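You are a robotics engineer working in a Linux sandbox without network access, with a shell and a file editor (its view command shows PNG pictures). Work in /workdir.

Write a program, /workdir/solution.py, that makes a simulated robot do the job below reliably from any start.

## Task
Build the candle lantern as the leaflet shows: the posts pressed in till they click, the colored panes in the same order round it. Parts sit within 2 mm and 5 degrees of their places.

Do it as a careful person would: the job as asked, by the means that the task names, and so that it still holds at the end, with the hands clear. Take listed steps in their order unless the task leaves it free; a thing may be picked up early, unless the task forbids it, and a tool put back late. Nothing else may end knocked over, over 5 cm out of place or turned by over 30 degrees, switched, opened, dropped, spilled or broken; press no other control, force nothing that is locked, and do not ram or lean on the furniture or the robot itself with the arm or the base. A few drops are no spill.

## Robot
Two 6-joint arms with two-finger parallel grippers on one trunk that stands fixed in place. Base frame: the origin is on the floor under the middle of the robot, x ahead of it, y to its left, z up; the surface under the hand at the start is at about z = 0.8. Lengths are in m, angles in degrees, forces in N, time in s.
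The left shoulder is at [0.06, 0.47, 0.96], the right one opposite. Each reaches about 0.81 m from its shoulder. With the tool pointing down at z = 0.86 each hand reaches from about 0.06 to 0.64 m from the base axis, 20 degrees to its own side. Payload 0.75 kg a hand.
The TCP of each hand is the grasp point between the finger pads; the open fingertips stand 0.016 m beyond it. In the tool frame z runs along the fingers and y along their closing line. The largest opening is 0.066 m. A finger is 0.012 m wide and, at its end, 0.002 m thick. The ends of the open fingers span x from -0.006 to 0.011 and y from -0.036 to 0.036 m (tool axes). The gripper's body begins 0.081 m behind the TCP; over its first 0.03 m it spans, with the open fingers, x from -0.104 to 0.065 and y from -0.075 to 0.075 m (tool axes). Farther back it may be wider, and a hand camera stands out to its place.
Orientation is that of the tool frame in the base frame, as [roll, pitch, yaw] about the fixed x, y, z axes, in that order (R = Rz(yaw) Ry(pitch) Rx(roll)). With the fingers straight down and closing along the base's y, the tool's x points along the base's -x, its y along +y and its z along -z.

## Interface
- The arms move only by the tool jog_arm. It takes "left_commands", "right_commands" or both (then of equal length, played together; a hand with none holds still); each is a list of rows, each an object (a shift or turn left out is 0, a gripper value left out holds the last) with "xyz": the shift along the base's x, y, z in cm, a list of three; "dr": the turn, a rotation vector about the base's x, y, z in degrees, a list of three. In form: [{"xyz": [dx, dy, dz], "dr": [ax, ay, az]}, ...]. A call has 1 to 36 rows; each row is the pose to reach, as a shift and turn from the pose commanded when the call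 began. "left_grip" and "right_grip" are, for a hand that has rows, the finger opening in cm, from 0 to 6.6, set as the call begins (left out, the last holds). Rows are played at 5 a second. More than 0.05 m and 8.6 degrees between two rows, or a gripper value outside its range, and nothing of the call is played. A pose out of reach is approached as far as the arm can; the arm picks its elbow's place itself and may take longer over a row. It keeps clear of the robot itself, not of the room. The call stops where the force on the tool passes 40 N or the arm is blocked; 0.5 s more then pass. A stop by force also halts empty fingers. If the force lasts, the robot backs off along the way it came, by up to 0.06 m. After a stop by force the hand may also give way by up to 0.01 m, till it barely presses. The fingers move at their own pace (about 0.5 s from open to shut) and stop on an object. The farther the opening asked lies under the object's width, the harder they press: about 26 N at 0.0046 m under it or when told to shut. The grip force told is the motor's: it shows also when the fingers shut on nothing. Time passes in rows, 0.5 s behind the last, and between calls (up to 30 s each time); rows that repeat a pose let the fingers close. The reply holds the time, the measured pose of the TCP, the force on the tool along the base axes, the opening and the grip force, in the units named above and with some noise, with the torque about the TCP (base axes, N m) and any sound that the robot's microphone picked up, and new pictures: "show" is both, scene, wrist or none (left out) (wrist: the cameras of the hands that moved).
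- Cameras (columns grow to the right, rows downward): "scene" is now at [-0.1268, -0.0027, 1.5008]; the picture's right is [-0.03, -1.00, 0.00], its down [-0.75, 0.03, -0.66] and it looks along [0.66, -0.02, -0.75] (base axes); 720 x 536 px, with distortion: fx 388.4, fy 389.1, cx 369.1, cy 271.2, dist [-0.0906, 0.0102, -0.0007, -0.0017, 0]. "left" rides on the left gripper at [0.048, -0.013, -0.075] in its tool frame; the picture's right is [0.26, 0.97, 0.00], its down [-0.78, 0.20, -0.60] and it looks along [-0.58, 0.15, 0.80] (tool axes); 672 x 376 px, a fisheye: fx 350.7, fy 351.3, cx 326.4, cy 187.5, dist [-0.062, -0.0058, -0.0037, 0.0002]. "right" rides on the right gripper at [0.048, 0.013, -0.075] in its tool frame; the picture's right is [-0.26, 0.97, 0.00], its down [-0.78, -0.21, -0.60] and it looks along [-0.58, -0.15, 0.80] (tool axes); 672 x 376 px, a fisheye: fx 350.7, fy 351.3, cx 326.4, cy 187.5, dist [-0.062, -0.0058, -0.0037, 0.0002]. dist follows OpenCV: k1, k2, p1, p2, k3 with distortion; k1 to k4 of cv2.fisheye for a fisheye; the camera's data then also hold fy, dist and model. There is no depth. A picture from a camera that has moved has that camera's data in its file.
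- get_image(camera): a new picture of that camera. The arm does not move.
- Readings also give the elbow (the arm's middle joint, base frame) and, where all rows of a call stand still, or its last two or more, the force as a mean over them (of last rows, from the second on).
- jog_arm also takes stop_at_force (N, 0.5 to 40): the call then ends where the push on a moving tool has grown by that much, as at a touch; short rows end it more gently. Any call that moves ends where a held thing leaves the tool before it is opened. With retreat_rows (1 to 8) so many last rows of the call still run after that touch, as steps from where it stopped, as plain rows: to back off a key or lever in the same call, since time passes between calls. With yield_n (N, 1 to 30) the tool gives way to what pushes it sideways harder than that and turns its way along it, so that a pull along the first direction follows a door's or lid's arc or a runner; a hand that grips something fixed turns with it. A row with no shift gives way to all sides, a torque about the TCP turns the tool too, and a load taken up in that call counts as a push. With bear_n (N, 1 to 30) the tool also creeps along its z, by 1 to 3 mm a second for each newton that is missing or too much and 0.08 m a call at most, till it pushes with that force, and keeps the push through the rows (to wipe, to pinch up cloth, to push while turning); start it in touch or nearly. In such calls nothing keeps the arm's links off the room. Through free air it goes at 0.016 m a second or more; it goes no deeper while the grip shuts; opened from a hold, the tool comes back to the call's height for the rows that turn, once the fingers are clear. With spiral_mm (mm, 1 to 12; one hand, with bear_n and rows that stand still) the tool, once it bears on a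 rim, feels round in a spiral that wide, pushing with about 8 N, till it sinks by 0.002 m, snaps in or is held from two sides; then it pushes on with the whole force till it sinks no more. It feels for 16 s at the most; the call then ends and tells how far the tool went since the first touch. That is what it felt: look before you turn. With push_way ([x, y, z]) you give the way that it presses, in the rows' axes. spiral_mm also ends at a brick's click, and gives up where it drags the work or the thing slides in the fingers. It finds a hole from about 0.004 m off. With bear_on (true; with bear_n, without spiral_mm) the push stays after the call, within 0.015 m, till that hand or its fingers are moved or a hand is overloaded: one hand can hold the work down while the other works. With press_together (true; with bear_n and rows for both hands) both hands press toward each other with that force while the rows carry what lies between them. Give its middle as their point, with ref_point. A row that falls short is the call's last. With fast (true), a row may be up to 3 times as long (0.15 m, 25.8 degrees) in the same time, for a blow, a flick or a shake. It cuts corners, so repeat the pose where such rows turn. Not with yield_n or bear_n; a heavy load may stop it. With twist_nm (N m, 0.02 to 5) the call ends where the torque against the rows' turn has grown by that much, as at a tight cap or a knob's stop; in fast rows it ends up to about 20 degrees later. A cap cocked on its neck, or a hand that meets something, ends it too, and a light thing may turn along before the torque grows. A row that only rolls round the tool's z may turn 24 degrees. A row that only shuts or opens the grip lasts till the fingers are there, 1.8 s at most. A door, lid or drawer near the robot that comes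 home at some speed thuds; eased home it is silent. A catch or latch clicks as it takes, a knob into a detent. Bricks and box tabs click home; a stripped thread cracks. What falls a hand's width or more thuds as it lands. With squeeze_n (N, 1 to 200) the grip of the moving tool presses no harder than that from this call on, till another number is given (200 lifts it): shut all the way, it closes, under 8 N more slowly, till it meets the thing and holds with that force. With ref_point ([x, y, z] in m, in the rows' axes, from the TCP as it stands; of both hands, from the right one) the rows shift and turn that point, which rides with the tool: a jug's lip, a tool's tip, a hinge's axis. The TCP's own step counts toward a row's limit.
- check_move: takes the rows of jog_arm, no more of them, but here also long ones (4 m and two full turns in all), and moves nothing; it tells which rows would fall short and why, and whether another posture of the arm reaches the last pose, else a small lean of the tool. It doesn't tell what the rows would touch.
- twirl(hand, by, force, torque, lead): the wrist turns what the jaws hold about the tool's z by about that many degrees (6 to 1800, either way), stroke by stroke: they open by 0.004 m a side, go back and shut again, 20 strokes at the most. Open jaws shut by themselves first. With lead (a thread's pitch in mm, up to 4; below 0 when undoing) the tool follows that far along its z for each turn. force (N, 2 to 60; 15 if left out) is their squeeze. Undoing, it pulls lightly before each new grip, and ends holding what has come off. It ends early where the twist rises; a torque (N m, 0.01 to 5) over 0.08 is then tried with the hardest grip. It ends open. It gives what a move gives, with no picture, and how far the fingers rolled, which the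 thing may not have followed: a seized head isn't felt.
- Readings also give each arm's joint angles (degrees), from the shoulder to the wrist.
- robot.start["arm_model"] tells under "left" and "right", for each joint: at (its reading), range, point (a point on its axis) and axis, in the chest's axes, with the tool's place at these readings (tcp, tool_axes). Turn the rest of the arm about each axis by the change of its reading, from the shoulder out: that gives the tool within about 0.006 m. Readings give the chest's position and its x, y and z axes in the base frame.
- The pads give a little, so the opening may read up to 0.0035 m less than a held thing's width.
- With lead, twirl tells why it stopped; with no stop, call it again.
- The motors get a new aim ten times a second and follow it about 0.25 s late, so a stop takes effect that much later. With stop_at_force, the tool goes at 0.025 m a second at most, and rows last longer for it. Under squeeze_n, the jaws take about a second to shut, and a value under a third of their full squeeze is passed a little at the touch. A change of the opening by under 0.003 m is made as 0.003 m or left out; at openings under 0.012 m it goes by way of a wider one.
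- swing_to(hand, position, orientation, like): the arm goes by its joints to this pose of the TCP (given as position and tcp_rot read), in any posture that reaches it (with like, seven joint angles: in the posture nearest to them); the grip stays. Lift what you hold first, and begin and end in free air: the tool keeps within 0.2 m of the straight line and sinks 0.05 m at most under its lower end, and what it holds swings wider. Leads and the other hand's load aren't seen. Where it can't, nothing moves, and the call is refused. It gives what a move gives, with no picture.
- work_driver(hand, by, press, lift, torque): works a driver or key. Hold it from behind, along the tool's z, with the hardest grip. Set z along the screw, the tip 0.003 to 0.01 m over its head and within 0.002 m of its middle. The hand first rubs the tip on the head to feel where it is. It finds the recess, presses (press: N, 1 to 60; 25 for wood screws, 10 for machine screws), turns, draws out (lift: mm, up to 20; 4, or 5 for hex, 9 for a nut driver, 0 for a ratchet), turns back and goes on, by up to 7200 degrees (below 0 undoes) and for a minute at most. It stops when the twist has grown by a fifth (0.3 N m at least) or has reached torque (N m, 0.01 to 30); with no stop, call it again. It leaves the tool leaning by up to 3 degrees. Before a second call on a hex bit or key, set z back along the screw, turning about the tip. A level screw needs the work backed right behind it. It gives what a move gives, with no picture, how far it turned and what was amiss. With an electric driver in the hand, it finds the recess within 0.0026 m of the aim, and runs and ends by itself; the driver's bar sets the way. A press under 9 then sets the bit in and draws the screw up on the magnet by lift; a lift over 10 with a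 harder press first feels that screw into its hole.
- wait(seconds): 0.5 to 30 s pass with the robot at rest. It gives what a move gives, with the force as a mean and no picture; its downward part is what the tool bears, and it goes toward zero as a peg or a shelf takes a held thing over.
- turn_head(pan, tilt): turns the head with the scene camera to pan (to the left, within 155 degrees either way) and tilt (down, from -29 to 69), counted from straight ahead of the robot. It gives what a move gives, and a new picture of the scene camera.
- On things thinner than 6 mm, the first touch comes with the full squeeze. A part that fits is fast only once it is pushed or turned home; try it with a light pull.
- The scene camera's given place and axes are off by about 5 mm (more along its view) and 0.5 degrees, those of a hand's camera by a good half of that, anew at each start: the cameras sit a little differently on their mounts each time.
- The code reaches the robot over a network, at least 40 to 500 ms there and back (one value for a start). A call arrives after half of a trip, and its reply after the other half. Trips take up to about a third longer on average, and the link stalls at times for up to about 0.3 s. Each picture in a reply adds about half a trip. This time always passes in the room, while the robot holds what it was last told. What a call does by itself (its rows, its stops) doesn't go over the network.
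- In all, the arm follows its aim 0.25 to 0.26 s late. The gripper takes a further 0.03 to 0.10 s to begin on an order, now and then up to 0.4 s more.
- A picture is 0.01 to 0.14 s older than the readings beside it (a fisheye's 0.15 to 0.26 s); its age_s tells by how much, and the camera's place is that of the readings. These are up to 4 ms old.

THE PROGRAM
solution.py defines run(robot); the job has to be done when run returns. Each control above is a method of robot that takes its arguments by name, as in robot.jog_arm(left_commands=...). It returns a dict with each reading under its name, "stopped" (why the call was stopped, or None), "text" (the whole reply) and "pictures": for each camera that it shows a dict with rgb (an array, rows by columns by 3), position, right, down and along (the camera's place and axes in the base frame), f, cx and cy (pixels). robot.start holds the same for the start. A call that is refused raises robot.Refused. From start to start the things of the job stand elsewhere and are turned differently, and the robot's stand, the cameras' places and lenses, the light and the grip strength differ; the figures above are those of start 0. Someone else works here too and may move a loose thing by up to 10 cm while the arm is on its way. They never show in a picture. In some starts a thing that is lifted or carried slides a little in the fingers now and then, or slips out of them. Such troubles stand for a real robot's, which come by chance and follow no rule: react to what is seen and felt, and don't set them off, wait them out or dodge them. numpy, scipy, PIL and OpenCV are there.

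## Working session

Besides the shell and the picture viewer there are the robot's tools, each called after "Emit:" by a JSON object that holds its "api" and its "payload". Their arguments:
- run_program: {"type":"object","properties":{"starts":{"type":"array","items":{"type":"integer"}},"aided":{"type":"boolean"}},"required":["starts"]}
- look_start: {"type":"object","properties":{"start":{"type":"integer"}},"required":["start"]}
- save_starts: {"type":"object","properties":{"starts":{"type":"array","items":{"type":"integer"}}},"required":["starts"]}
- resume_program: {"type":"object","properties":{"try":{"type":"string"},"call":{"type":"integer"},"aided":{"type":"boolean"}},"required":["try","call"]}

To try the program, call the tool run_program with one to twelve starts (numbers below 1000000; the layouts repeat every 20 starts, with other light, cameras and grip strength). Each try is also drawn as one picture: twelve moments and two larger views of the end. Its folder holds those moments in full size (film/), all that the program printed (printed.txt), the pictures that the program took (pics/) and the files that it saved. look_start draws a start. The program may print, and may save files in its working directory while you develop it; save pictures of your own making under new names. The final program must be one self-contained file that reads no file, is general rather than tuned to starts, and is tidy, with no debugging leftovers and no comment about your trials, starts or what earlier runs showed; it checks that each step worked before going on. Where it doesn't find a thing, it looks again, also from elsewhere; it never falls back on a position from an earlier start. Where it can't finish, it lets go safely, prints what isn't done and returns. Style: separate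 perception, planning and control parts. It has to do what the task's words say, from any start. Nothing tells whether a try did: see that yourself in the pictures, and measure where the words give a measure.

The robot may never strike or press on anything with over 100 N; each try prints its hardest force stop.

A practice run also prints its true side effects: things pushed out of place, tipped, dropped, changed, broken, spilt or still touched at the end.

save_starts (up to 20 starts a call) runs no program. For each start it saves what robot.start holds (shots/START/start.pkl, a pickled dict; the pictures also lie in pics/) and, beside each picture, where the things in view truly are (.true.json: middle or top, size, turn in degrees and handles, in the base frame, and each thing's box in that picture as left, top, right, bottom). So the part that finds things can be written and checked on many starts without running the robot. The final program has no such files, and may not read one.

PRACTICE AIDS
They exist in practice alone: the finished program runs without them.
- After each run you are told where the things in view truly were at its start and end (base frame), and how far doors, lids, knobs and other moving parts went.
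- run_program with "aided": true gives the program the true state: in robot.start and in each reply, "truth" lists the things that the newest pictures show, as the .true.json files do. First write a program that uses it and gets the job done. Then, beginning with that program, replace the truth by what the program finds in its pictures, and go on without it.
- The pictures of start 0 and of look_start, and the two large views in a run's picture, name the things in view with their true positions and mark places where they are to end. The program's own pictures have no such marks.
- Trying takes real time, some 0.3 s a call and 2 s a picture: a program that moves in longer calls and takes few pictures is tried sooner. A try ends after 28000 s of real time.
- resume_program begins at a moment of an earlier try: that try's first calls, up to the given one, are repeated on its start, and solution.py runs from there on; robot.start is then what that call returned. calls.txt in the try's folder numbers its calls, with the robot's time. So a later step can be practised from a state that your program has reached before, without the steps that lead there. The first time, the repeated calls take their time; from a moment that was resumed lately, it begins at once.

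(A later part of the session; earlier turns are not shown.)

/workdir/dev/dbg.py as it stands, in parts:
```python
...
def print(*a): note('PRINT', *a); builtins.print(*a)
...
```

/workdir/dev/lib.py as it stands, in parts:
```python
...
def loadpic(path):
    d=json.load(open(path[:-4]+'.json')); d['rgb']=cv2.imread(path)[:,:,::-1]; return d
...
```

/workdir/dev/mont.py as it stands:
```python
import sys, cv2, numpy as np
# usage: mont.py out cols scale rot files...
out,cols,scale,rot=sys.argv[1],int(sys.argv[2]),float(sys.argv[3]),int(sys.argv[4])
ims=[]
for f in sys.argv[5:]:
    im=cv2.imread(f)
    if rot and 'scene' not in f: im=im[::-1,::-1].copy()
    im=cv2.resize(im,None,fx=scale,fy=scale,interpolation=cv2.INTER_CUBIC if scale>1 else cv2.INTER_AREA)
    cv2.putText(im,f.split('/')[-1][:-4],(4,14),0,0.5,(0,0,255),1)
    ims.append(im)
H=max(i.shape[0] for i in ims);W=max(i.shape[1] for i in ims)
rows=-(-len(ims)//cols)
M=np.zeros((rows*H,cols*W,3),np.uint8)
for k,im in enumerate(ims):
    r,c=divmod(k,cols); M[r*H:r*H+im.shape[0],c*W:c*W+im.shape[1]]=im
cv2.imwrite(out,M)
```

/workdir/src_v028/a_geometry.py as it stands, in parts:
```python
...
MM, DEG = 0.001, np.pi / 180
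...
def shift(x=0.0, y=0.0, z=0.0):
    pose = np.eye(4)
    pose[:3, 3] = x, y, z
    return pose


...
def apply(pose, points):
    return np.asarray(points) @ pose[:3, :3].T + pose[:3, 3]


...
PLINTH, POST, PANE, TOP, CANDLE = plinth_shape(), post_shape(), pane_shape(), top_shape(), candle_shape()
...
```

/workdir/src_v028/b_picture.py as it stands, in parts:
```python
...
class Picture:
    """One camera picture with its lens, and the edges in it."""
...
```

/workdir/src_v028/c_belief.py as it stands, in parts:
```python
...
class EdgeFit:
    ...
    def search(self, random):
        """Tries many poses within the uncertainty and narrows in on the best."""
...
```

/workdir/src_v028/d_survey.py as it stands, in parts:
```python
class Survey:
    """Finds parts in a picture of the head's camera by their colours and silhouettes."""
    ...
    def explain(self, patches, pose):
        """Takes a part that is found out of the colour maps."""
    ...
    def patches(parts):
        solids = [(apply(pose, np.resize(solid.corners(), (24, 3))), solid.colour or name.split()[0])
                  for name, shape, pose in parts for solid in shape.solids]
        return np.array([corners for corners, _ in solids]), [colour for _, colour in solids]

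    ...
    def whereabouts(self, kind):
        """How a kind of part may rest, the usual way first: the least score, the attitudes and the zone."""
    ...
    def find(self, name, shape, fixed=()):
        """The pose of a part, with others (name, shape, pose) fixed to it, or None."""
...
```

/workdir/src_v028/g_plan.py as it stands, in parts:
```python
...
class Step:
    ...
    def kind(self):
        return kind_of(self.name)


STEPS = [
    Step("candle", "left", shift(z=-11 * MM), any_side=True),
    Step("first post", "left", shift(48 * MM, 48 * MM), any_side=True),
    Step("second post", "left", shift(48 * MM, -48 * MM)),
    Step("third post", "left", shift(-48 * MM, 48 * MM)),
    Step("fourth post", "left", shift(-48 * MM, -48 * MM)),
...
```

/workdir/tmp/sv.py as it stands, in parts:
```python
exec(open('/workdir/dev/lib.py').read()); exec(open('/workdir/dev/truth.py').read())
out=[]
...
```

View /workdir/tmp/m.png

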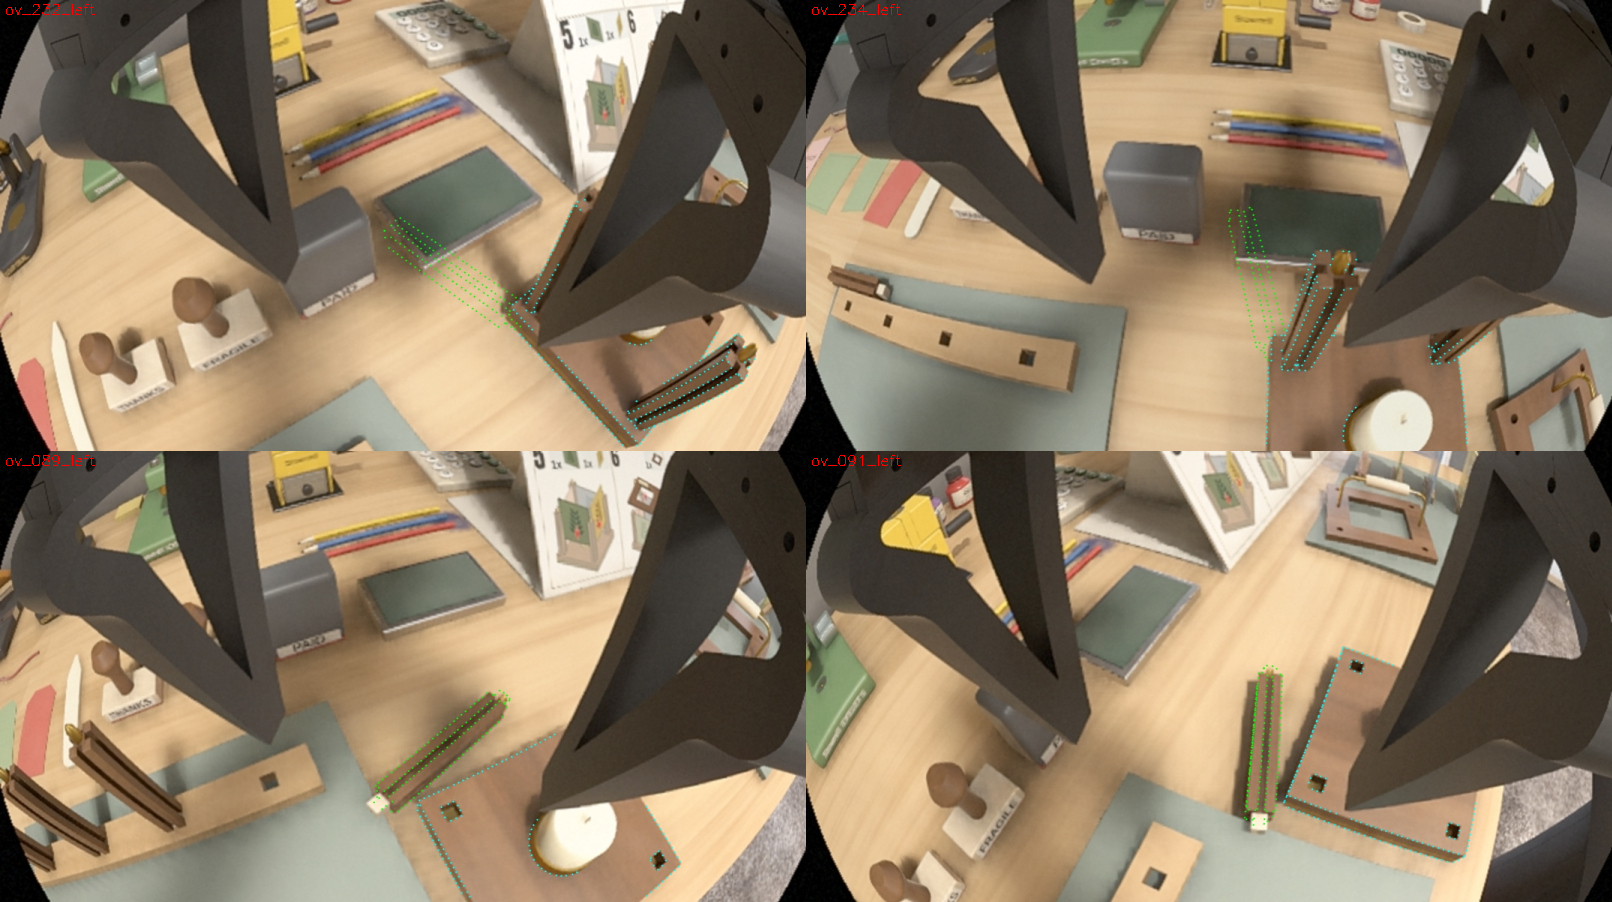

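```bash
cd /workdir && cat > tmp/sf.py <<'E'
exec(open('/workdir/dev/lib.py').read())
def go(run,k,seated,nrack,truth):
    f=sorted(glob.glob(f'/workdir/runs/{run}/pics/*_scene.png'))
    S0=Survey(Picture(loadpic(f[1]))); S0.find('plinth',PLINTH)
    for s in reversed(STEPS): S0.find(s.name,s.kind.shape)
    S=Survey(Picture(loadpic(f[k])),S0)
    S.find('plinth',PLINTH,[(s.name,s.kind.shape,s.seat) for s in STEPS[:seated]])
    for s in reversed(STEPS[5:]): S.find(s.name,s.kind.shape)
    for i in range(nrack): S.find('a post',POST)
    cv2.imwrite(f'/workdir/tmp/w_{run}.png',cv2.resize((255*S.maps['walnut'][400:700,300:1020]).astype(np.uint8),None,fx=2,fy=2))
    P=S.patches([('a post',POST,shift())]); W=S.whereabouts('post'); W.append((.4,[shift(z=10*MM)],W[1][2]))
    for least,att,zone in W:
        keep={c:m.copy() for c,m in S.maps.items()},S.covered.copy()
        for j in range(2):
            sc,T=S.search(P,att,zone); print(run,len(att),j,'%.2f'%sc,apply(T,Z*.05)/MM,T[:3,2],truth); S.explain(P,T)
        S.maps,S.covered=keep
    return len(f)
print(go('028_start80',2,1,3,(380,157,869)))
print(go('028_start93',2,1,3,(515,114,810)))
print(go('028_start81',-1,4,0,(490,552,816)))
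E
python3 tmp/sf.py; python3 dev/mont.py tmp/m.png 1 0.7 0 tmp/w_028_start80.png tmp/w_028_start81.png
```

```text
028_start80 1 0 0.30 [443.39 339.98 870.  ] [0. 0. 1.] (380, 157, 869)
028_start80 1 1 0.30 [443.39 342.48 870.  ] [0. 0. 1.] (380, 157, 869)
028_start80 12 0 0.67 [425.54 162.21 816.  ] [0.93 0.36 0.  ] (380, 157, 869)
028_start80 12 1 0.30 [ 448.17 -344.11  816.  ] [-0.02  1.    0.  ] (380, 157, 869)
028_start80 1 0 0.59 [390.08 152.68 868.  ] [0. 0. 1.] (380, 157, 869)
028_start80 1 1 0.30 [300.99  71.56 860.  ] [0. 0. 1.] (380, 157, 869)
6
028_start93 1 0 0.30 [521.79 362.22 870.  ] [0. 0. 1.] (515, 114, 810)
028_start93 1 1 0.30 [521.79 362.22 870.  ] [0. 0. 1.] (515, 114, 810)
028_start93 12 0 0.46 [521.34 117.33 808.  ] [-0.31  0.95  0.  ] (515, 114, 810)
028_start93 12 1 0.30 [ 450.6 -355.2  816. ] [-0.96  0.29  0.  ] (515, 114, 810)
028_start93 1 0 0.35 [425.03 129.51 860.  ] [0. 0. 1.] (515, 114, 810)
028_start93 1 1 0.34 [436.9   78.22 860.  ] [0. 0. 1.] (515, 114, 810)
6
028_start81 1 0 0.00 [468.84 441.61 870.  ] [0. 0. 1.] (490, 552, 816)
028_start81 1 1 0.30 [471.89 439.86 870.  ] [0. 0. 1.] (490, 552, 816)
028_start81 12 0 0.72 [571.22 197.5  808.  ] [0.96 0.28 0.  ] (490, 552, 816)
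028_start81 12 1 0.44 [485.3  555.69 816.  ] [0. 1. 0.] (490, 552, 816)
028_start81 1 0 0.62 [502.55 181.4  860.  ] [0. 0. 1.] (490, 552, 816)
028_start81 1 1 0.30 [408.13 165.68 860.  ] [0. 0. 1.] (490, 552, 816)
7
```

View /workdir/tmp/m.png

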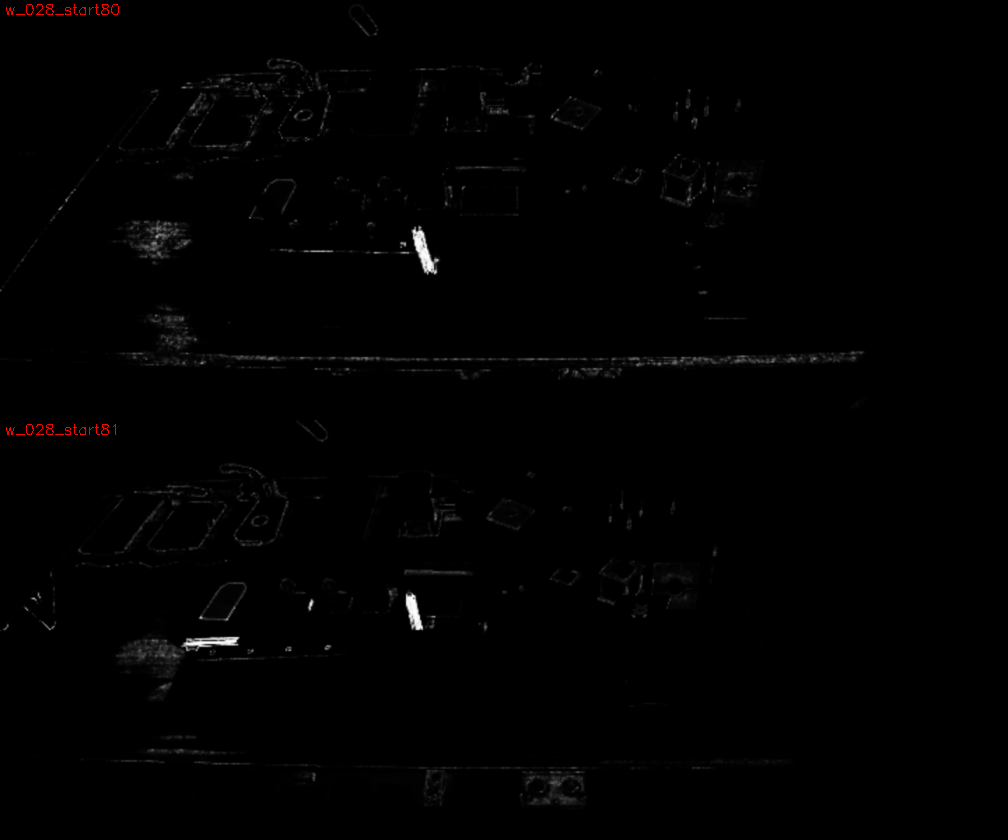

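```bash
cd /workdir && wc -l src/*.py dev/*.py && cat src/a_geometry.py
```

```text
   356 src/a_geometry.py
    80 src/b_picture.py
   318 src/c_belief.py
   155 src/d_survey.py
   420 src/g_plan.py
   233 src/m_arm.py
   437 src/p_job.py
    16 dev/an2.py
     9 dev/an3.py
     6 dev/an4.py
    13 dev/an5.py
     9 dev/an6.py
    16 dev/an7.py
    23 dev/an8.py
     9 dev/an9.py
     6 dev/c1.py
    23 dev/c2.py
    12 dev/crop.py
    57 dev/dbg.py
    23 dev/e1.py
    19 dev/e2.py
    24 dev/e3.py
    32 dev/e4.py
    15 dev/e5.py
    34 dev/e6.py
     6 dev/ed.py
    32 dev/explib.py
    19 dev/f1.py
    14 dev/f2.py
    35 dev/f3.py
    12 dev/grid.py
    13 dev/ja.py
    43 dev/k1.py
    23 dev/k2.py
    17 dev/k3.py
     8 dev/k4.py
    26 dev/kin0.py
    14 dev/kin1.py
    46 dev/lib.py
    21 dev/m1.py
    29 dev/m2.py
    27 dev/m3.py
    24 dev/m4.py
    34 dev/mock.py
    16 dev/mont.py
     9 dev/p1.py
    11 dev/p2.py
    28 dev/p3.py
    24 dev/plot.py
    11 dev/s1.py
    43 dev/s2.py
    13 dev/s3.py
     9 dev/s4.py
    13 dev/s5.py
    16 dev/sm.py
    19 dev/truth.py
    88 dev/v0.py
    34 dev/x1.py
    11 dev/x2.py
    51 dev/x3.py
    14 dev/x4.py
    30 dev/x5.py
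    18 dev/x6.py
     9 dev/y1.py
     6 dev/y2.py
    13 dev/y3.py
    22 dev/y4.py
     1 dev/y4c.py
  3297 total
"""Builds the candle lantern: candle, four posts, four panes, top.

Lengths are in metres and angles in radians unless a name says otherwise. A pose is a 4 x 4 matrix.
The file has five parts: geometry, perception, planning, control and the job itself.
"""
import itertools
from dataclasses import dataclass, replace
from typing import NamedTuple

import cv2
import numpy as np
from scipy.spatial import ConvexHull
from scipy.spatial.transform import Rotation

# ======================================================================================
# Geometry: poses, the arms and the parts
# ======================================================================================

MM, DEG = 0.001, np.pi / 180
HANDS = ("left", "right")
OTHER = dict(zip(HANDS, HANDS[::-1]))
X, Y, Z = np.eye(3)
CORNERS = ((1, 1), (-1, 1), (-1, -1), (1, -1))
TABLE, MAT_TOP, PLINTH_TOP = 0.8, 0.808, 0.818
MAT_HALF = np.array([102.5, 160]) * MM


def unit(v):
    return v / (np.linalg.norm(v, axis=-1, keepdims=True) + 1e-12)


def wrap(angle, period=2 * np.pi):
    return (angle + period / 2) % period - period / 2


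def shift(x=0.0, y=0.0, z=0.0):
    pose = np.eye(4)
    pose[:3, 3] = x, y, z
    return pose


def turn(vector):
    pose = np.eye(4)
    pose[:3, :3] = cv2.Rodrigues(np.asarray(vector, float))[0]
    return pose


def posed(rotation, place):
    pose = shift(*place)
    pose[:3, :3] = rotation[:3, :3]
    return pose


def inverse(pose):
    return posed(pose[:3, :3].T, -pose[:3, :3].T @ pose[:3, 3])


def apply(pose, points):
    return np.asarray(points) @ pose[:3, :3].T + pose[:3, 3]


def nudge(step):
    """The pose of a six-vector: a shift, then a rotation vector."""
    return posed(turn(step[3:]), step[:3])


def step_of(pose):
    return np.r_[pose[:3, 3], Rotation.from_matrix(pose[:3, :3]).as_rotvec()]


def raised(pose, height):
    return shift(z=height) @ pose


def level(x, y, z, yaw):
    return posed(turn(Z * yaw), (x, y, z))


def yaw_of(pose):
    return np.arctan2(pose[1, 0], pose[0, 0])


def lean_of(pose):
    return np.arccos(np.clip(pose[2, 2], -1, 1))


def between(start, end, share):
    step = step_of(end @ inverse(start))[3:]
    return posed(turn(step * share) @ start, start[:3, 3] + share * (end - start)[:3, 3])


def gap_between(first, second):
    """Distance and angle between two poses."""
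    step = step_of(inverse(first) @ second)
    return np.linalg.norm(step[:3]), np.linalg.norm(step[3:])


def within(frame, half, place):
    return bool(np.all(np.abs(apply(inverse(frame), place)[:2]) <= half))


def spread(across, up, tilt, yaw):
    """Standard deviations of a pose, from millimetres and degrees."""
    return np.array([across * MM, across * MM, up * MM, tilt * DEG, tilt * DEG, yaw * DEG])


class Linkage:
    """Kinematics of one arm. Joints: shoulder pan, shoulder lift, elbow, and three of the wrist."""

    UPPER, OFFSET, FORE, HAND = 0.3, 0.06, 0.3, 0.2
    LOW = np.array([-165, -95, 22, -165, 12, -166]) * DEG
    HIGH = np.array([165, 67, 150, 165, 120, 166]) * DEG
    ROOMY = np.array([10, 5, 28, 90, 8, 25]) * DEG

    def __init__(self, hand):
        side = 1 if hand == "left" else -1
        self.shoulder = np.array([0.06, 0.47 * side, 0.96])
        self.axes = np.array([-side * Z, Y, Y, -side * Z, Y, -side * Z])
        self.links = [shift(*self.shoulder), shift(), shift(self.OFFSET, 0, self.UPPER),
                      shift(z=self.FORE), shift(), shift()]
        self.sense = -side

    def frames(self, joints):
        """The frame behind each joint, and the tool's frame last."""
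        pose, frames = np.eye(4), []
        for link, axis, angle in zip(self.links, self.axes, joints):
            pose = pose @ link @ turn(axis * angle)
            frames.append(pose)
        return frames + [pose @ shift(z=self.HAND)]

    def tool(self, joints):
        return self.frames(joints)[-1]

    def jacobian(self, joints, point):
        """How a point that rides with the tool shifts and turns with each joint."""
        frames = np.array(self.frames(joints)[:6])
        axes = np.einsum("nij,nj->ni", frames[:, :3, :3], self.axes)
        return np.c_[np.cross(axes, point - frames[:, :3, 3]), axes].T

    def solve(self, poses):
        """Joint angles for tool poses, elbow up. Out of reach, the elbow comes out below its limit."""
        wrist = poses[..., :3, 3] - self.HAND * poses[..., :3, 2] - self.shoulder
        x, y, z = np.moveaxis(wrist, -1, 0)
        upper, bend = np.hypot(self.UPPER, self.OFFSET), np.arctan2(self.OFFSET, self.UPPER)
        cosine = (np.sum(wrist ** 2, -1) - upper ** 2 - self.FORE ** 2) / (2 * upper * self.FORE)
        pan, elbow = np.arctan2(y, x), np.arccos(np.clip(cosine, -1, 1))
        upper_pitch = (np.arctan2(np.hypot(x, y), z)
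                       - np.arctan2(self.FORE * np.sin(elbow), upper + self.FORE * np.cos(elbow)))
        pitch = upper_pitch + elbow
        along = np.stack([np.sin(pitch) * np.cos(pan), np.sin(pitch) * np.sin(pan), np.cos(pitch)], -1)
        across = np.stack([-np.sin(pan), np.cos(pan), 0 * pan], -1)
        rest = np.stack([np.cross(across, along), across, along], -2) @ poses[..., :3, :3]
        return np.stack([self.sense * pan, upper_pitch - bend, elbow + bend,
                         self.sense * np.arctan2(rest[..., 1, 2], rest[..., 0, 2]),
                         np.arccos(np.clip(rest[..., 2, 2], -1, 1)),
                         self.sense * np.arctan2(rest[..., 2, 1], -rest[..., 2, 0])], -1)

    def strain(self, poses, spare=0.0):
        """A cost that grows toward the joints' limits; infinite without the spare share of room to them."""
        joints = self.solve(poses)
        room = np.minimum(joints - self.LOW, self.HIGH - joints) / self.ROOMY
        return np.where(room.min(-1) > spare, 2 * np.sum(np.maximum(1 - room, 0) ** 2, -1), np.inf)


class Solid(NamedTuple):
    """A box, or with an axis the cylinder inside it."""
    low: np.ndarray
    high: np.ndarray
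    axis: int
    colour: str

    def corners(self):
        if self.axis is None:
            return np.array(list(itertools.product(*zip(self.low, self.high))))
        angle, (u, v, w) = np.arange(0, 360, 30)[:, None] * DEG, np.eye(3)[[self.axis - 2, self.axis - 1, self.axis]]
        ring = np.cos(angle) * u + np.sin(angle) * v
        return (self.low + self.high) / 2 + np.vstack([ring - w, ring + w]) * (self.high - self.low) / 2


class Shape:
    """The edges by which a part is recognised and the solids that hide things, given in millimetres."""

    def __init__(self, colour=None):
        self.colour, self.edges, self.solids = colour, [], []

    @staticmethod
    def sampled(start, end):
        start, end = np.array(start, float), np.array(end, float)
        count = max(2, int(np.linalg.norm(end - start) - 1))
        along = (np.arange(count)[:, None] + 1) / (count + 1)
        return np.c_[(start + along * (end - start)) * MM, np.tile(unit(end - start), (count, 1))]

    def line(self, start, end):
        self.edges.append(self.sampled(start, end))

    def rectangle(self, x, y, z, half_x, half_y):
        corners = [(x + i * half_x, y + j * half_y, z) for i, j in CORNERS]
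        for k in range(4):
            self.line(corners[k - 1], corners[k])

    def circle(self, centre, radius, axis=2):
        u, v = np.eye(3)[[axis - 2, axis - 1]]
        angle = np.linspace(0, 2 * np.pi, int(2 * np.pi * radius), endpoint=False)[:, None]
        self.edges.append(np.c_[(centre + radius * (np.cos(angle) * u + np.sin(angle) * v)) * MM,
                                np.cos(angle) * v - np.sin(angle) * u])

    def solid(self, low, high, axis=None, colour=None):
        self.solids.append(Solid(np.array(low) * MM, np.array(high) * MM, axis, colour or self.colour))

    def box(self, half_x, half_y, bottom, top):
        self.solid((-half_x, -half_y, bottom), (half_x, half_y, top))
        for z in (bottom, top):
            self.rectangle(0, 0, z, half_x, half_y)
        for i, j in CORNERS:
            self.line((i * half_x, j * half_y, bottom), (i * half_x, j * half_y, top))

    def joined(self, other, pose):
        """This shape with another that is fixed to it, square and upright."""
        shape = Shape(self.colour)
        shape.edges = self.edges + [np.c_[apply(pose, edge[:, :3]), edge[:, 3:] @ pose[:3, :3].T] for edge in other.edges]
        shape.solids = self.solids + [Solid(*np.sort(apply(pose, [solid.low, solid.high]), axis=0), solid.axis, solid.colour)
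                                      for solid in other.solids]
        return shape

    def outline(self, eye):
        """Edge points a millimetre apart with their directions, the flanks of the cylinders included."""
        edges = list(self.edges)
        for low, high, axis, _ in self.solids:
            if axis is not None:
                way, centre, radius = np.eye(3)[axis], (low + high) / 2, (high - low)[axis - 1] / 2
                out = (eye - centre) * (1 - way)
                cosine = min(1.0, radius / np.linalg.norm(out))
                half = way * (high - low) / 2
                for side in (-1, 1):
                    flank = centre + radius * (cosine * unit(out) + side * np.sqrt(1 - cosine ** 2)
                                               * np.cross(way, unit(out)))
                    edges.append(self.sampled((flank - half) / MM, (flank + half) / MM))
        edges = np.vstack(edges)
        return edges[:, :3], edges[:, 3:]

    def cloud(self):
        """A thinned set of points on the part."""
        return self.outline(np.ones(3))[0][::7]

    def distance(self, points):
        """How near the points come to the solids; negative inside them."""
        low, high = np.array([solid[:2] for solid in self.solids]).transpose(1, 0, 2)
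        points = points[np.all((points > low.min(0) - 0.04) & (points < high.max(0) + 0.04), axis=1), None]
        gaps = np.maximum(low - points, points - high)
        return np.min(np.linalg.norm(gaps.clip(0), axis=2) + gaps.max(2).clip(max=0), initial=0.04)

    def hides(self, points, eye, margin):
        """Which points lie behind the solids, grown by the margin, as seen from the eye."""
        rays = eye - points + 1e-9
        hidden = np.zeros(len(points), bool)
        for low, high, axis, _ in self.solids:
            near, far = np.sort([(low - margin - points) / rays, (high + margin - points) / rays], axis=0)
            enter, leave = np.maximum(near.max(1), 0), np.minimum(far.min(1), 1)
            if axis is not None:
                across = 1 - np.eye(3)[axis]
                start, way = (points - (low + high) / 2) * across, rays * across
                nearest = np.clip(-np.sum(start * way, 1) / np.sum(way * way, 1), enter, leave)
                gap = np.linalg.norm(start + nearest[:, None] * way, axis=1)
                leave = np.where(gap < (high - low)[axis - 1] / 2 + margin, leave, -1)
            hidden |= leave > enter
        return hidden


def plinth_shape():
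    """Origin: the middle of the upper face."""
    shape = Shape("walnut")
    shape.box(62, 62, -18, 0)
    shape.circle((0, 0, 0), 20.85)
    for i, j in CORNERS:
        shape.rectangle(48 * i, 48 * j, 0, 4.85, 4.85)
    return shape


def post_shape():
    """Origin: the middle of the shoulder above the tenon."""
    shape = Shape("walnut")
    shape.solid((-4, -4, 0), (4, 4, 100))
    shape.solid((-3, -3, 100), (3, 3, 107), axis=2)
    shape.box(4.5, 4.5, -10, 0)
    for i, j in CORNERS:
        shape.solid(*np.sort([(2.05 * i, 2.05 * j, 0), (8 * i, 8 * j, 100)], axis=0))
        for x, y in ((8 * i, 2.05 * j), (2.05 * i, 8 * j), (8 * i, 8 * j)):
            shape.line((x, y, 0), (x, y, 100))
        for z in (0, 100):
            shape.line((8 * i, 2.05 * j, z), (8 * i, 8 * j, z))
            shape.line((2.05 * i, 8 * j, z), (8 * i, 8 * j, z))
    return shape


def pane_shape():
    """Origin: the middle of the lower edge; x runs along it."""
    shape = Shape()
    shape.box(43, 1.5, 0, 98)
    return shape


def top_shape():
    """Origin: the middle of the underside; the handle lies along x."""
    shape = Shape("walnut")
    for z in (0, 8):
        shape.rectangle(0, 0, z, 62, 62)
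        shape.rectangle(0, 0, z, 36, 36)
    for low, high in (((36, -62), (62, 62)), ((-62, -62), (-36, 62)), ((-62, 36), (62, 62)), ((-62, -62), (62, -36))):
        shape.solid((*low, 0), (*high, 8))
    for i, j in CORNERS:
        shape.circle((48 * i, 48 * j, 8), 3.8)
    shape.solid((-25, -7, 43), (25, 7, 57), axis=0, colour="white")
    for side in (-1, 1):
        shape.circle((25 * side, 0, 50), 7, axis=0)
        shape.solid(*np.sort([(25 * side, -2, 47), (50 * side, 2, 52)], axis=0), colour="gold")
        shape.solid(*np.sort([(45 * side, -2, 8), (50 * side, 2, 47)], axis=0), colour="gold")
    return shape


def candle_shape():
    """Origin: the middle of the underside."""
    shape = Shape("white")
    shape.solid((-20, -20, 0), (20, 20, 22), axis=2, colour="gold")
    shape.solid((-19, -19, 22), (19, 19, 47), axis=2)
    for z, radius in ((0, 20), (22, 19), (48.3, 17.5)):
        shape.circle((0, 0, z), radius)
    return shape


def mat_shape():
    """The mat under a rack. Origin: the middle of the upper face; its long sides lie along y."""
    shape = Shape("mat")
    shape.box(*MAT_HALF / MM, -8, 0)
    return shape


def clutter_shape():
    """The room behind the mats that other tools and the leaflet take up. Origin: midway between the mats."""
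    shape = Shape()
    shape.solid((145, -60, -50), (450, 800, 70))
    for front, top in ((115, 70), (145, 160), (180, 260)):
        shape.solid((front, -500, -50), (450, -60, top))
    return shape


def gripper_shape(margin):
    """The gripper's body and the wrist behind it, in the tool's frame."""
    shape = Shape()
    for low, high in (((-104, -75, -140), (65, 75, -81)), ((-60, -60, -260), (60, 60, -140))):
        shape.solid(np.array(low) - margin, np.array(high) + margin)
    return shape


PLINTH, POST, PANE, TOP, CANDLE = plinth_shape(), post_shape(), pane_shape(), top_shape(), candle_shape()
MAT, CLUTTER, GRIPPER, GRIPPER_ROOM = mat_shape(), clutter_shape(), gripper_shape(0), gripper_shape(25)
MATS = ("post mat", "pane mat")
```

```bash
cd /workdir && cat src/d_survey.py
```

```text
class Survey:
    """Finds parts in a picture of the head's camera by their colours and silhouettes."""

    # Logarithms, counted from the mat's colour: red and blue over green, their spreads, and the range of green.
    COLOURS = {"mat": (0.0, 0.0, 0.025, 0.025, -0.45, 0.08), "table": (0.26, -0.24, 0.035, 0.04, -0.45, 0.3),
               "walnut": (0.4, -0.28, 0.045, 0.07, -1.0, -0.35), "white": (0.11, -0.06, 0.05, 0.07, -0.15, 0.55),
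               "gold": (0.26, -0.76, 0.09, 0.18, -1.1, -0.2), "pink": (0.31, -0.02, 0.05, 0.05, -0.7, 0.1),
               "blue": (-0.09, 0.22, 0.05, 0.06, -0.6, 0.15), "green": (-0.05, -0.21, 0.05, 0.055, -0.7, 0.1),
               "yellow": (0.21, -0.47, 0.045, 0.08, -0.25, 0.35), "other": (0.1, 0.0, 0.25, 0.25, -2.0, 0.6)}
    FEATURES = np.array([[1, 0, 0], [-1, -1, 1], [0, 1, 0]])
    TILE, MARGIN = 0.06, 300
    RACKS = {"post": (0, MM * np.array([(55, y, 12) for y in (-105, -35, 35, 105)])),
             "pane": (1, MM * np.array([(x, -65, 0) for x in (-75, -25, 25, 75)]))}

    def __init__(self, picture, earlier=None):
        """Whatever an earlier survey has left unexplained is taken for clutter."""
        self.picture, self.view = picture, inverse(picture.pose)
        self.maps = self.colour_maps()
        self.covered = 1 - self.maps["mat"] - self.maps["table"]
        self.mats = []
        self.mats = self.find_mats()
        self.covered = np.zeros_like(self.covered)
        if earlier and gap_between(picture.pose, earlier.picture.pose)[1] < 0.2 * DEG:
            for colour, clutter in earlier.maps.items():
                self.maps[colour] *= 1 - cv2.dilate(clutter, np.ones((2, 2)))

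    def pixels(self, points):
        return self.picture.project(apply(self.view, points)) + self.MARGIN

    def colour_maps(self):
        """For each colour, how surely each pixel has it. The mats serve as the white balance."""
        ground = np.mgrid[0.28:0.62:0.01, -0.5:0.5:0.01, TABLE:1].reshape(3, -1).T
        logs = np.log(self.picture.sample(self.pixels(ground) - self.MARGIN).clip(0) + 8)
        red, blue, bright = (logs @ self.FEATURES).T
        wood = red - blue > np.median(red - blue)
        mat = np.median(logs[(red < np.median(red[wood]) - 0.15) & (bright > np.median(bright[wood]) - 0.5)], axis=0)
        logs, odds = np.log(self.picture.rgb + 8), {}
        for colour, (red, blue, red_spread, blue_spread, darkest, brightest) in self.COLOURS.items():
            light = np.clip(logs[..., 1:2] - mat[1], darkest, brightest)
            misses = (logs - np.minimum(mat + light + (red, 0, blue), np.log(255 + 8))) @ self.FEATURES
            squares = np.sum((misses / (red_spread, blue_spread, 0.06)) ** 2, axis=2)
            odds[colour] = (1 + squares / 8) ** -5.5 / (red_spread * blue_spread * (brightest - darkest))
        total = sum(odds.values())
        return {colour: np.pad(np.float32(value / total), self.MARGIN) for colour, value in odds.items()}

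    def resting(self, place, attitude):
        """The pose of a part that rests at this place, on a mat or on the bare table."""
        on_mat = any(within(mat, MAT_HALF, place) for mat in self.mats)
        return shift(*place[:2], MAT_TOP if on_mat else TABLE) @ attitude

    def silhouette(self, patches, pose):
        """The corner in the picture and, by colour, the masks of convex patches (corners, colours) at this pose."""
        corners, colours = apply(pose, patches[0]), patches[1]
        outlines, names = self.pixels(corners), sorted(set(colours))
        corner = outlines.min((0, 1)).astype(int) - 4
        canvas = np.zeros((outlines.max((0, 1)).astype(int) + 6 - corner)[::-1], np.uint8)
        for k in np.argsort(-np.linalg.norm(apply(self.view, corners.mean(1)), axis=1)):
            hull = cv2.convexHull(np.int32((outlines[k] - corner) * 16))
            cv2.fillConvexPoly(canvas, hull, 1 + names.index(colours[k]), shift=4)
        return corner, {name: np.float32(canvas == 1 + k) for k, name in enumerate(names) if np.any(canvas == 1 + k)}

    def match(self, patches, place, attitude, reach):
        """Score, place and attitude of the best match within so many pixels of a place."""
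        pose = self.resting(place, attitude)
        (left, top), masks = self.silhouette(patches, pose)
        outside, scores = 1 - sum(masks.values()), 0
        window = np.s_[top - reach:top + outside.shape[0] + reach, left - reach:left + outside.shape[1] + reach]
        for colour, mask in masks.items():
            seen = self.maps[colour][window]
            own = cv2.matchTemplate(np.maximum(seen, 0.3 * self.covered[window]), mask, cv2.TM_CCORR)
            spill = cv2.matchTemplate(seen, cv2.dilate(mask, np.ones((7, 7))) * outside, cv2.TM_CCORR)
            scores += np.sqrt(mask.sum()) * own / (mask.sum() + spill)
        _, score, _, best = cv2.minMaxLoc(scores / sum(np.sqrt(mask.sum()) for mask in masks.values()))
        here, *aside = self.pixels(pose[:3, 3] + MM * np.array([0 * X, X, Y]))
        return score, place + MM * np.r_[np.linalg.solve((aside - here).T, np.array(best) - reach), 0], attitude

    def search(self, patches, attitudes, zone):
        """Score and pose of the best match in a zone (frame, half sides)."""
        frame, half = zone[0], np.array(zone[1])
        tile = min(self.TILE, 2 * half.min())
        reach, matches = int(tile / (3.2 * MM)), []

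        def ranked(candidates):
            return sorted((match for match in candidates if within(frame, half + 0.02, match[1])), key=lambda match: -match[0])

        rows = [(np.arange(count) - (count - 1) / 2) * tile for count in np.ceil(2 * half / tile)]
        for place in apply(frame, list(itertools.product(*rows, [0]))):
            if self.picture.shows(self.pixels(place) - self.MARGIN) and self.match(patches, place, attitudes[0], reach)[0] > 0.15:
                matches += ranked(self.match(patches, place, attitude, reach) for attitude in attitudes)[:1]
        for step in np.array([8, 4, 2, 1] * (len(attitudes) > 1)) * DEG:
            matches = [best for _, place, attitude in ranked(matches)[:4] for best in
                       ranked(self.match(patches, place, turn(Z * step * sense) @ attitude, 3) for sense in (0, -1, 1))[:1]]
        score, place, attitude = ranked(matches)[0] if matches else (0, frame[:3, 3], attitudes[0])
        return score, self.resting(place, attitude)

    def explain(self, patches, pose):
        """Takes a part that is found out of the colour maps."""
        (left, top), masks = self.silhouette(patches, pose)
        mask = cv2.dilate(sum(masks.values()), np.ones((3, 3)))
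        window = np.s_[top:top + mask.shape[0], left:left + mask.shape[1]]
        self.covered[window] = np.maximum(self.covered[window], mask)
        for colour in {*masks, "gold"}:
            self.maps[colour][window] *= 1 - mask

    @staticmethod
    def patches(parts):
        solids = [(apply(pose, np.resize(solid.corners(), (24, 3))), solid.colour or name.split()[0])
                  for name, shape, pose in parts for solid in shape.solids]
        return np.array([corners for corners, _ in solids]), [colour for _, colour in solids]

    def find_mats(self):
        """The mat of the posts and that of the panes, if both are seen."""
        attitudes = [level(0, 0, MAT_TOP - TABLE, yaw * DEG) for yaw in (0, -12, 12, -24, 24)]
        found = [self.search(self.patches([("mat", MAT, shift())]), attitudes, (shift(0.45, y, TABLE), (0.2, 0.2)))
                 for y in (0.3, -0.25)]
        return [pose for score, pose in found] if min(score for score, _ in found) > 0.35 else []

    def whereabouts(self, kind):
        """How a kind of part may rest, the usual way first: the least score, the attitudes and the zone."""
        def turned(attitude, full, step=15):
            return [turn(Z * yaw * DEG) @ attitude for yaw in range(0, full, step)]

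        posts, panes = self.mats
        lying = turn(Y * 90 * DEG)
        bench = between(posts, panes, 0.5) @ shift(x=0.01), (0.19, gap_between(posts, panes)[0] / 2 + 0.26)
        return {
            "plinth": [(0.4, turned(shift(z=18 * MM), 360), bench)],
            "top": [(0.4, turned(shift(), 180), bench)],
            "candle": [(0.52, [shift()] * 2, bench), (0.35, turned(shift(-24 * MM, 0, 20 * MM) @ lying, 360, 30), bench)],
            "post": [(0.33, [level(0, 0, 12 * MM, yaw_of(posts))], (posts @ shift(x=0.055), (0.005, 0.12))),
                     (0.4, turned(shift(-50 * MM, 0, 8 * MM) @ lying, 180), bench)],
            "pane": [(0.33, [level(0, 0, 0, yaw_of(panes) + 90 * DEG)], (panes @ shift(y=-0.065), (0.09, 0.015))),
                     (0.4, turned(shift(-49 * MM, 0, 1.5 * MM) @ lying @ turn(Z * 90 * DEG), 180), bench)],
        }[kind]

    def racked(self, kind, pose):
        """The pose, put at the nearest place of the rack if this is a part that stands in one."""
        if kind not in self.RACKS or lean_of(pose) > 1:
            return pose
        mat, places = self.RACKS[kind]
        places = apply(self.mats[mat], places)
        return posed(pose, places[np.linalg.norm(places - pose[:3, 3], axis=1).argmin()])

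    def find(self, name, shape, fixed=()):
        """The pose of a part, with others (name, shape, pose) fixed to it, or None."""
        kind, patches = name.split()[-1], self.patches([(name, shape, shift()), *fixed])
        for least, attitudes, zone in self.whereabouts(kind):
            score, pose = self.search(patches, attitudes, zone)
            self.score = score
            if score > least:
                self.explain(patches, pose)
                return self.racked(kind, pose)
        return None
```

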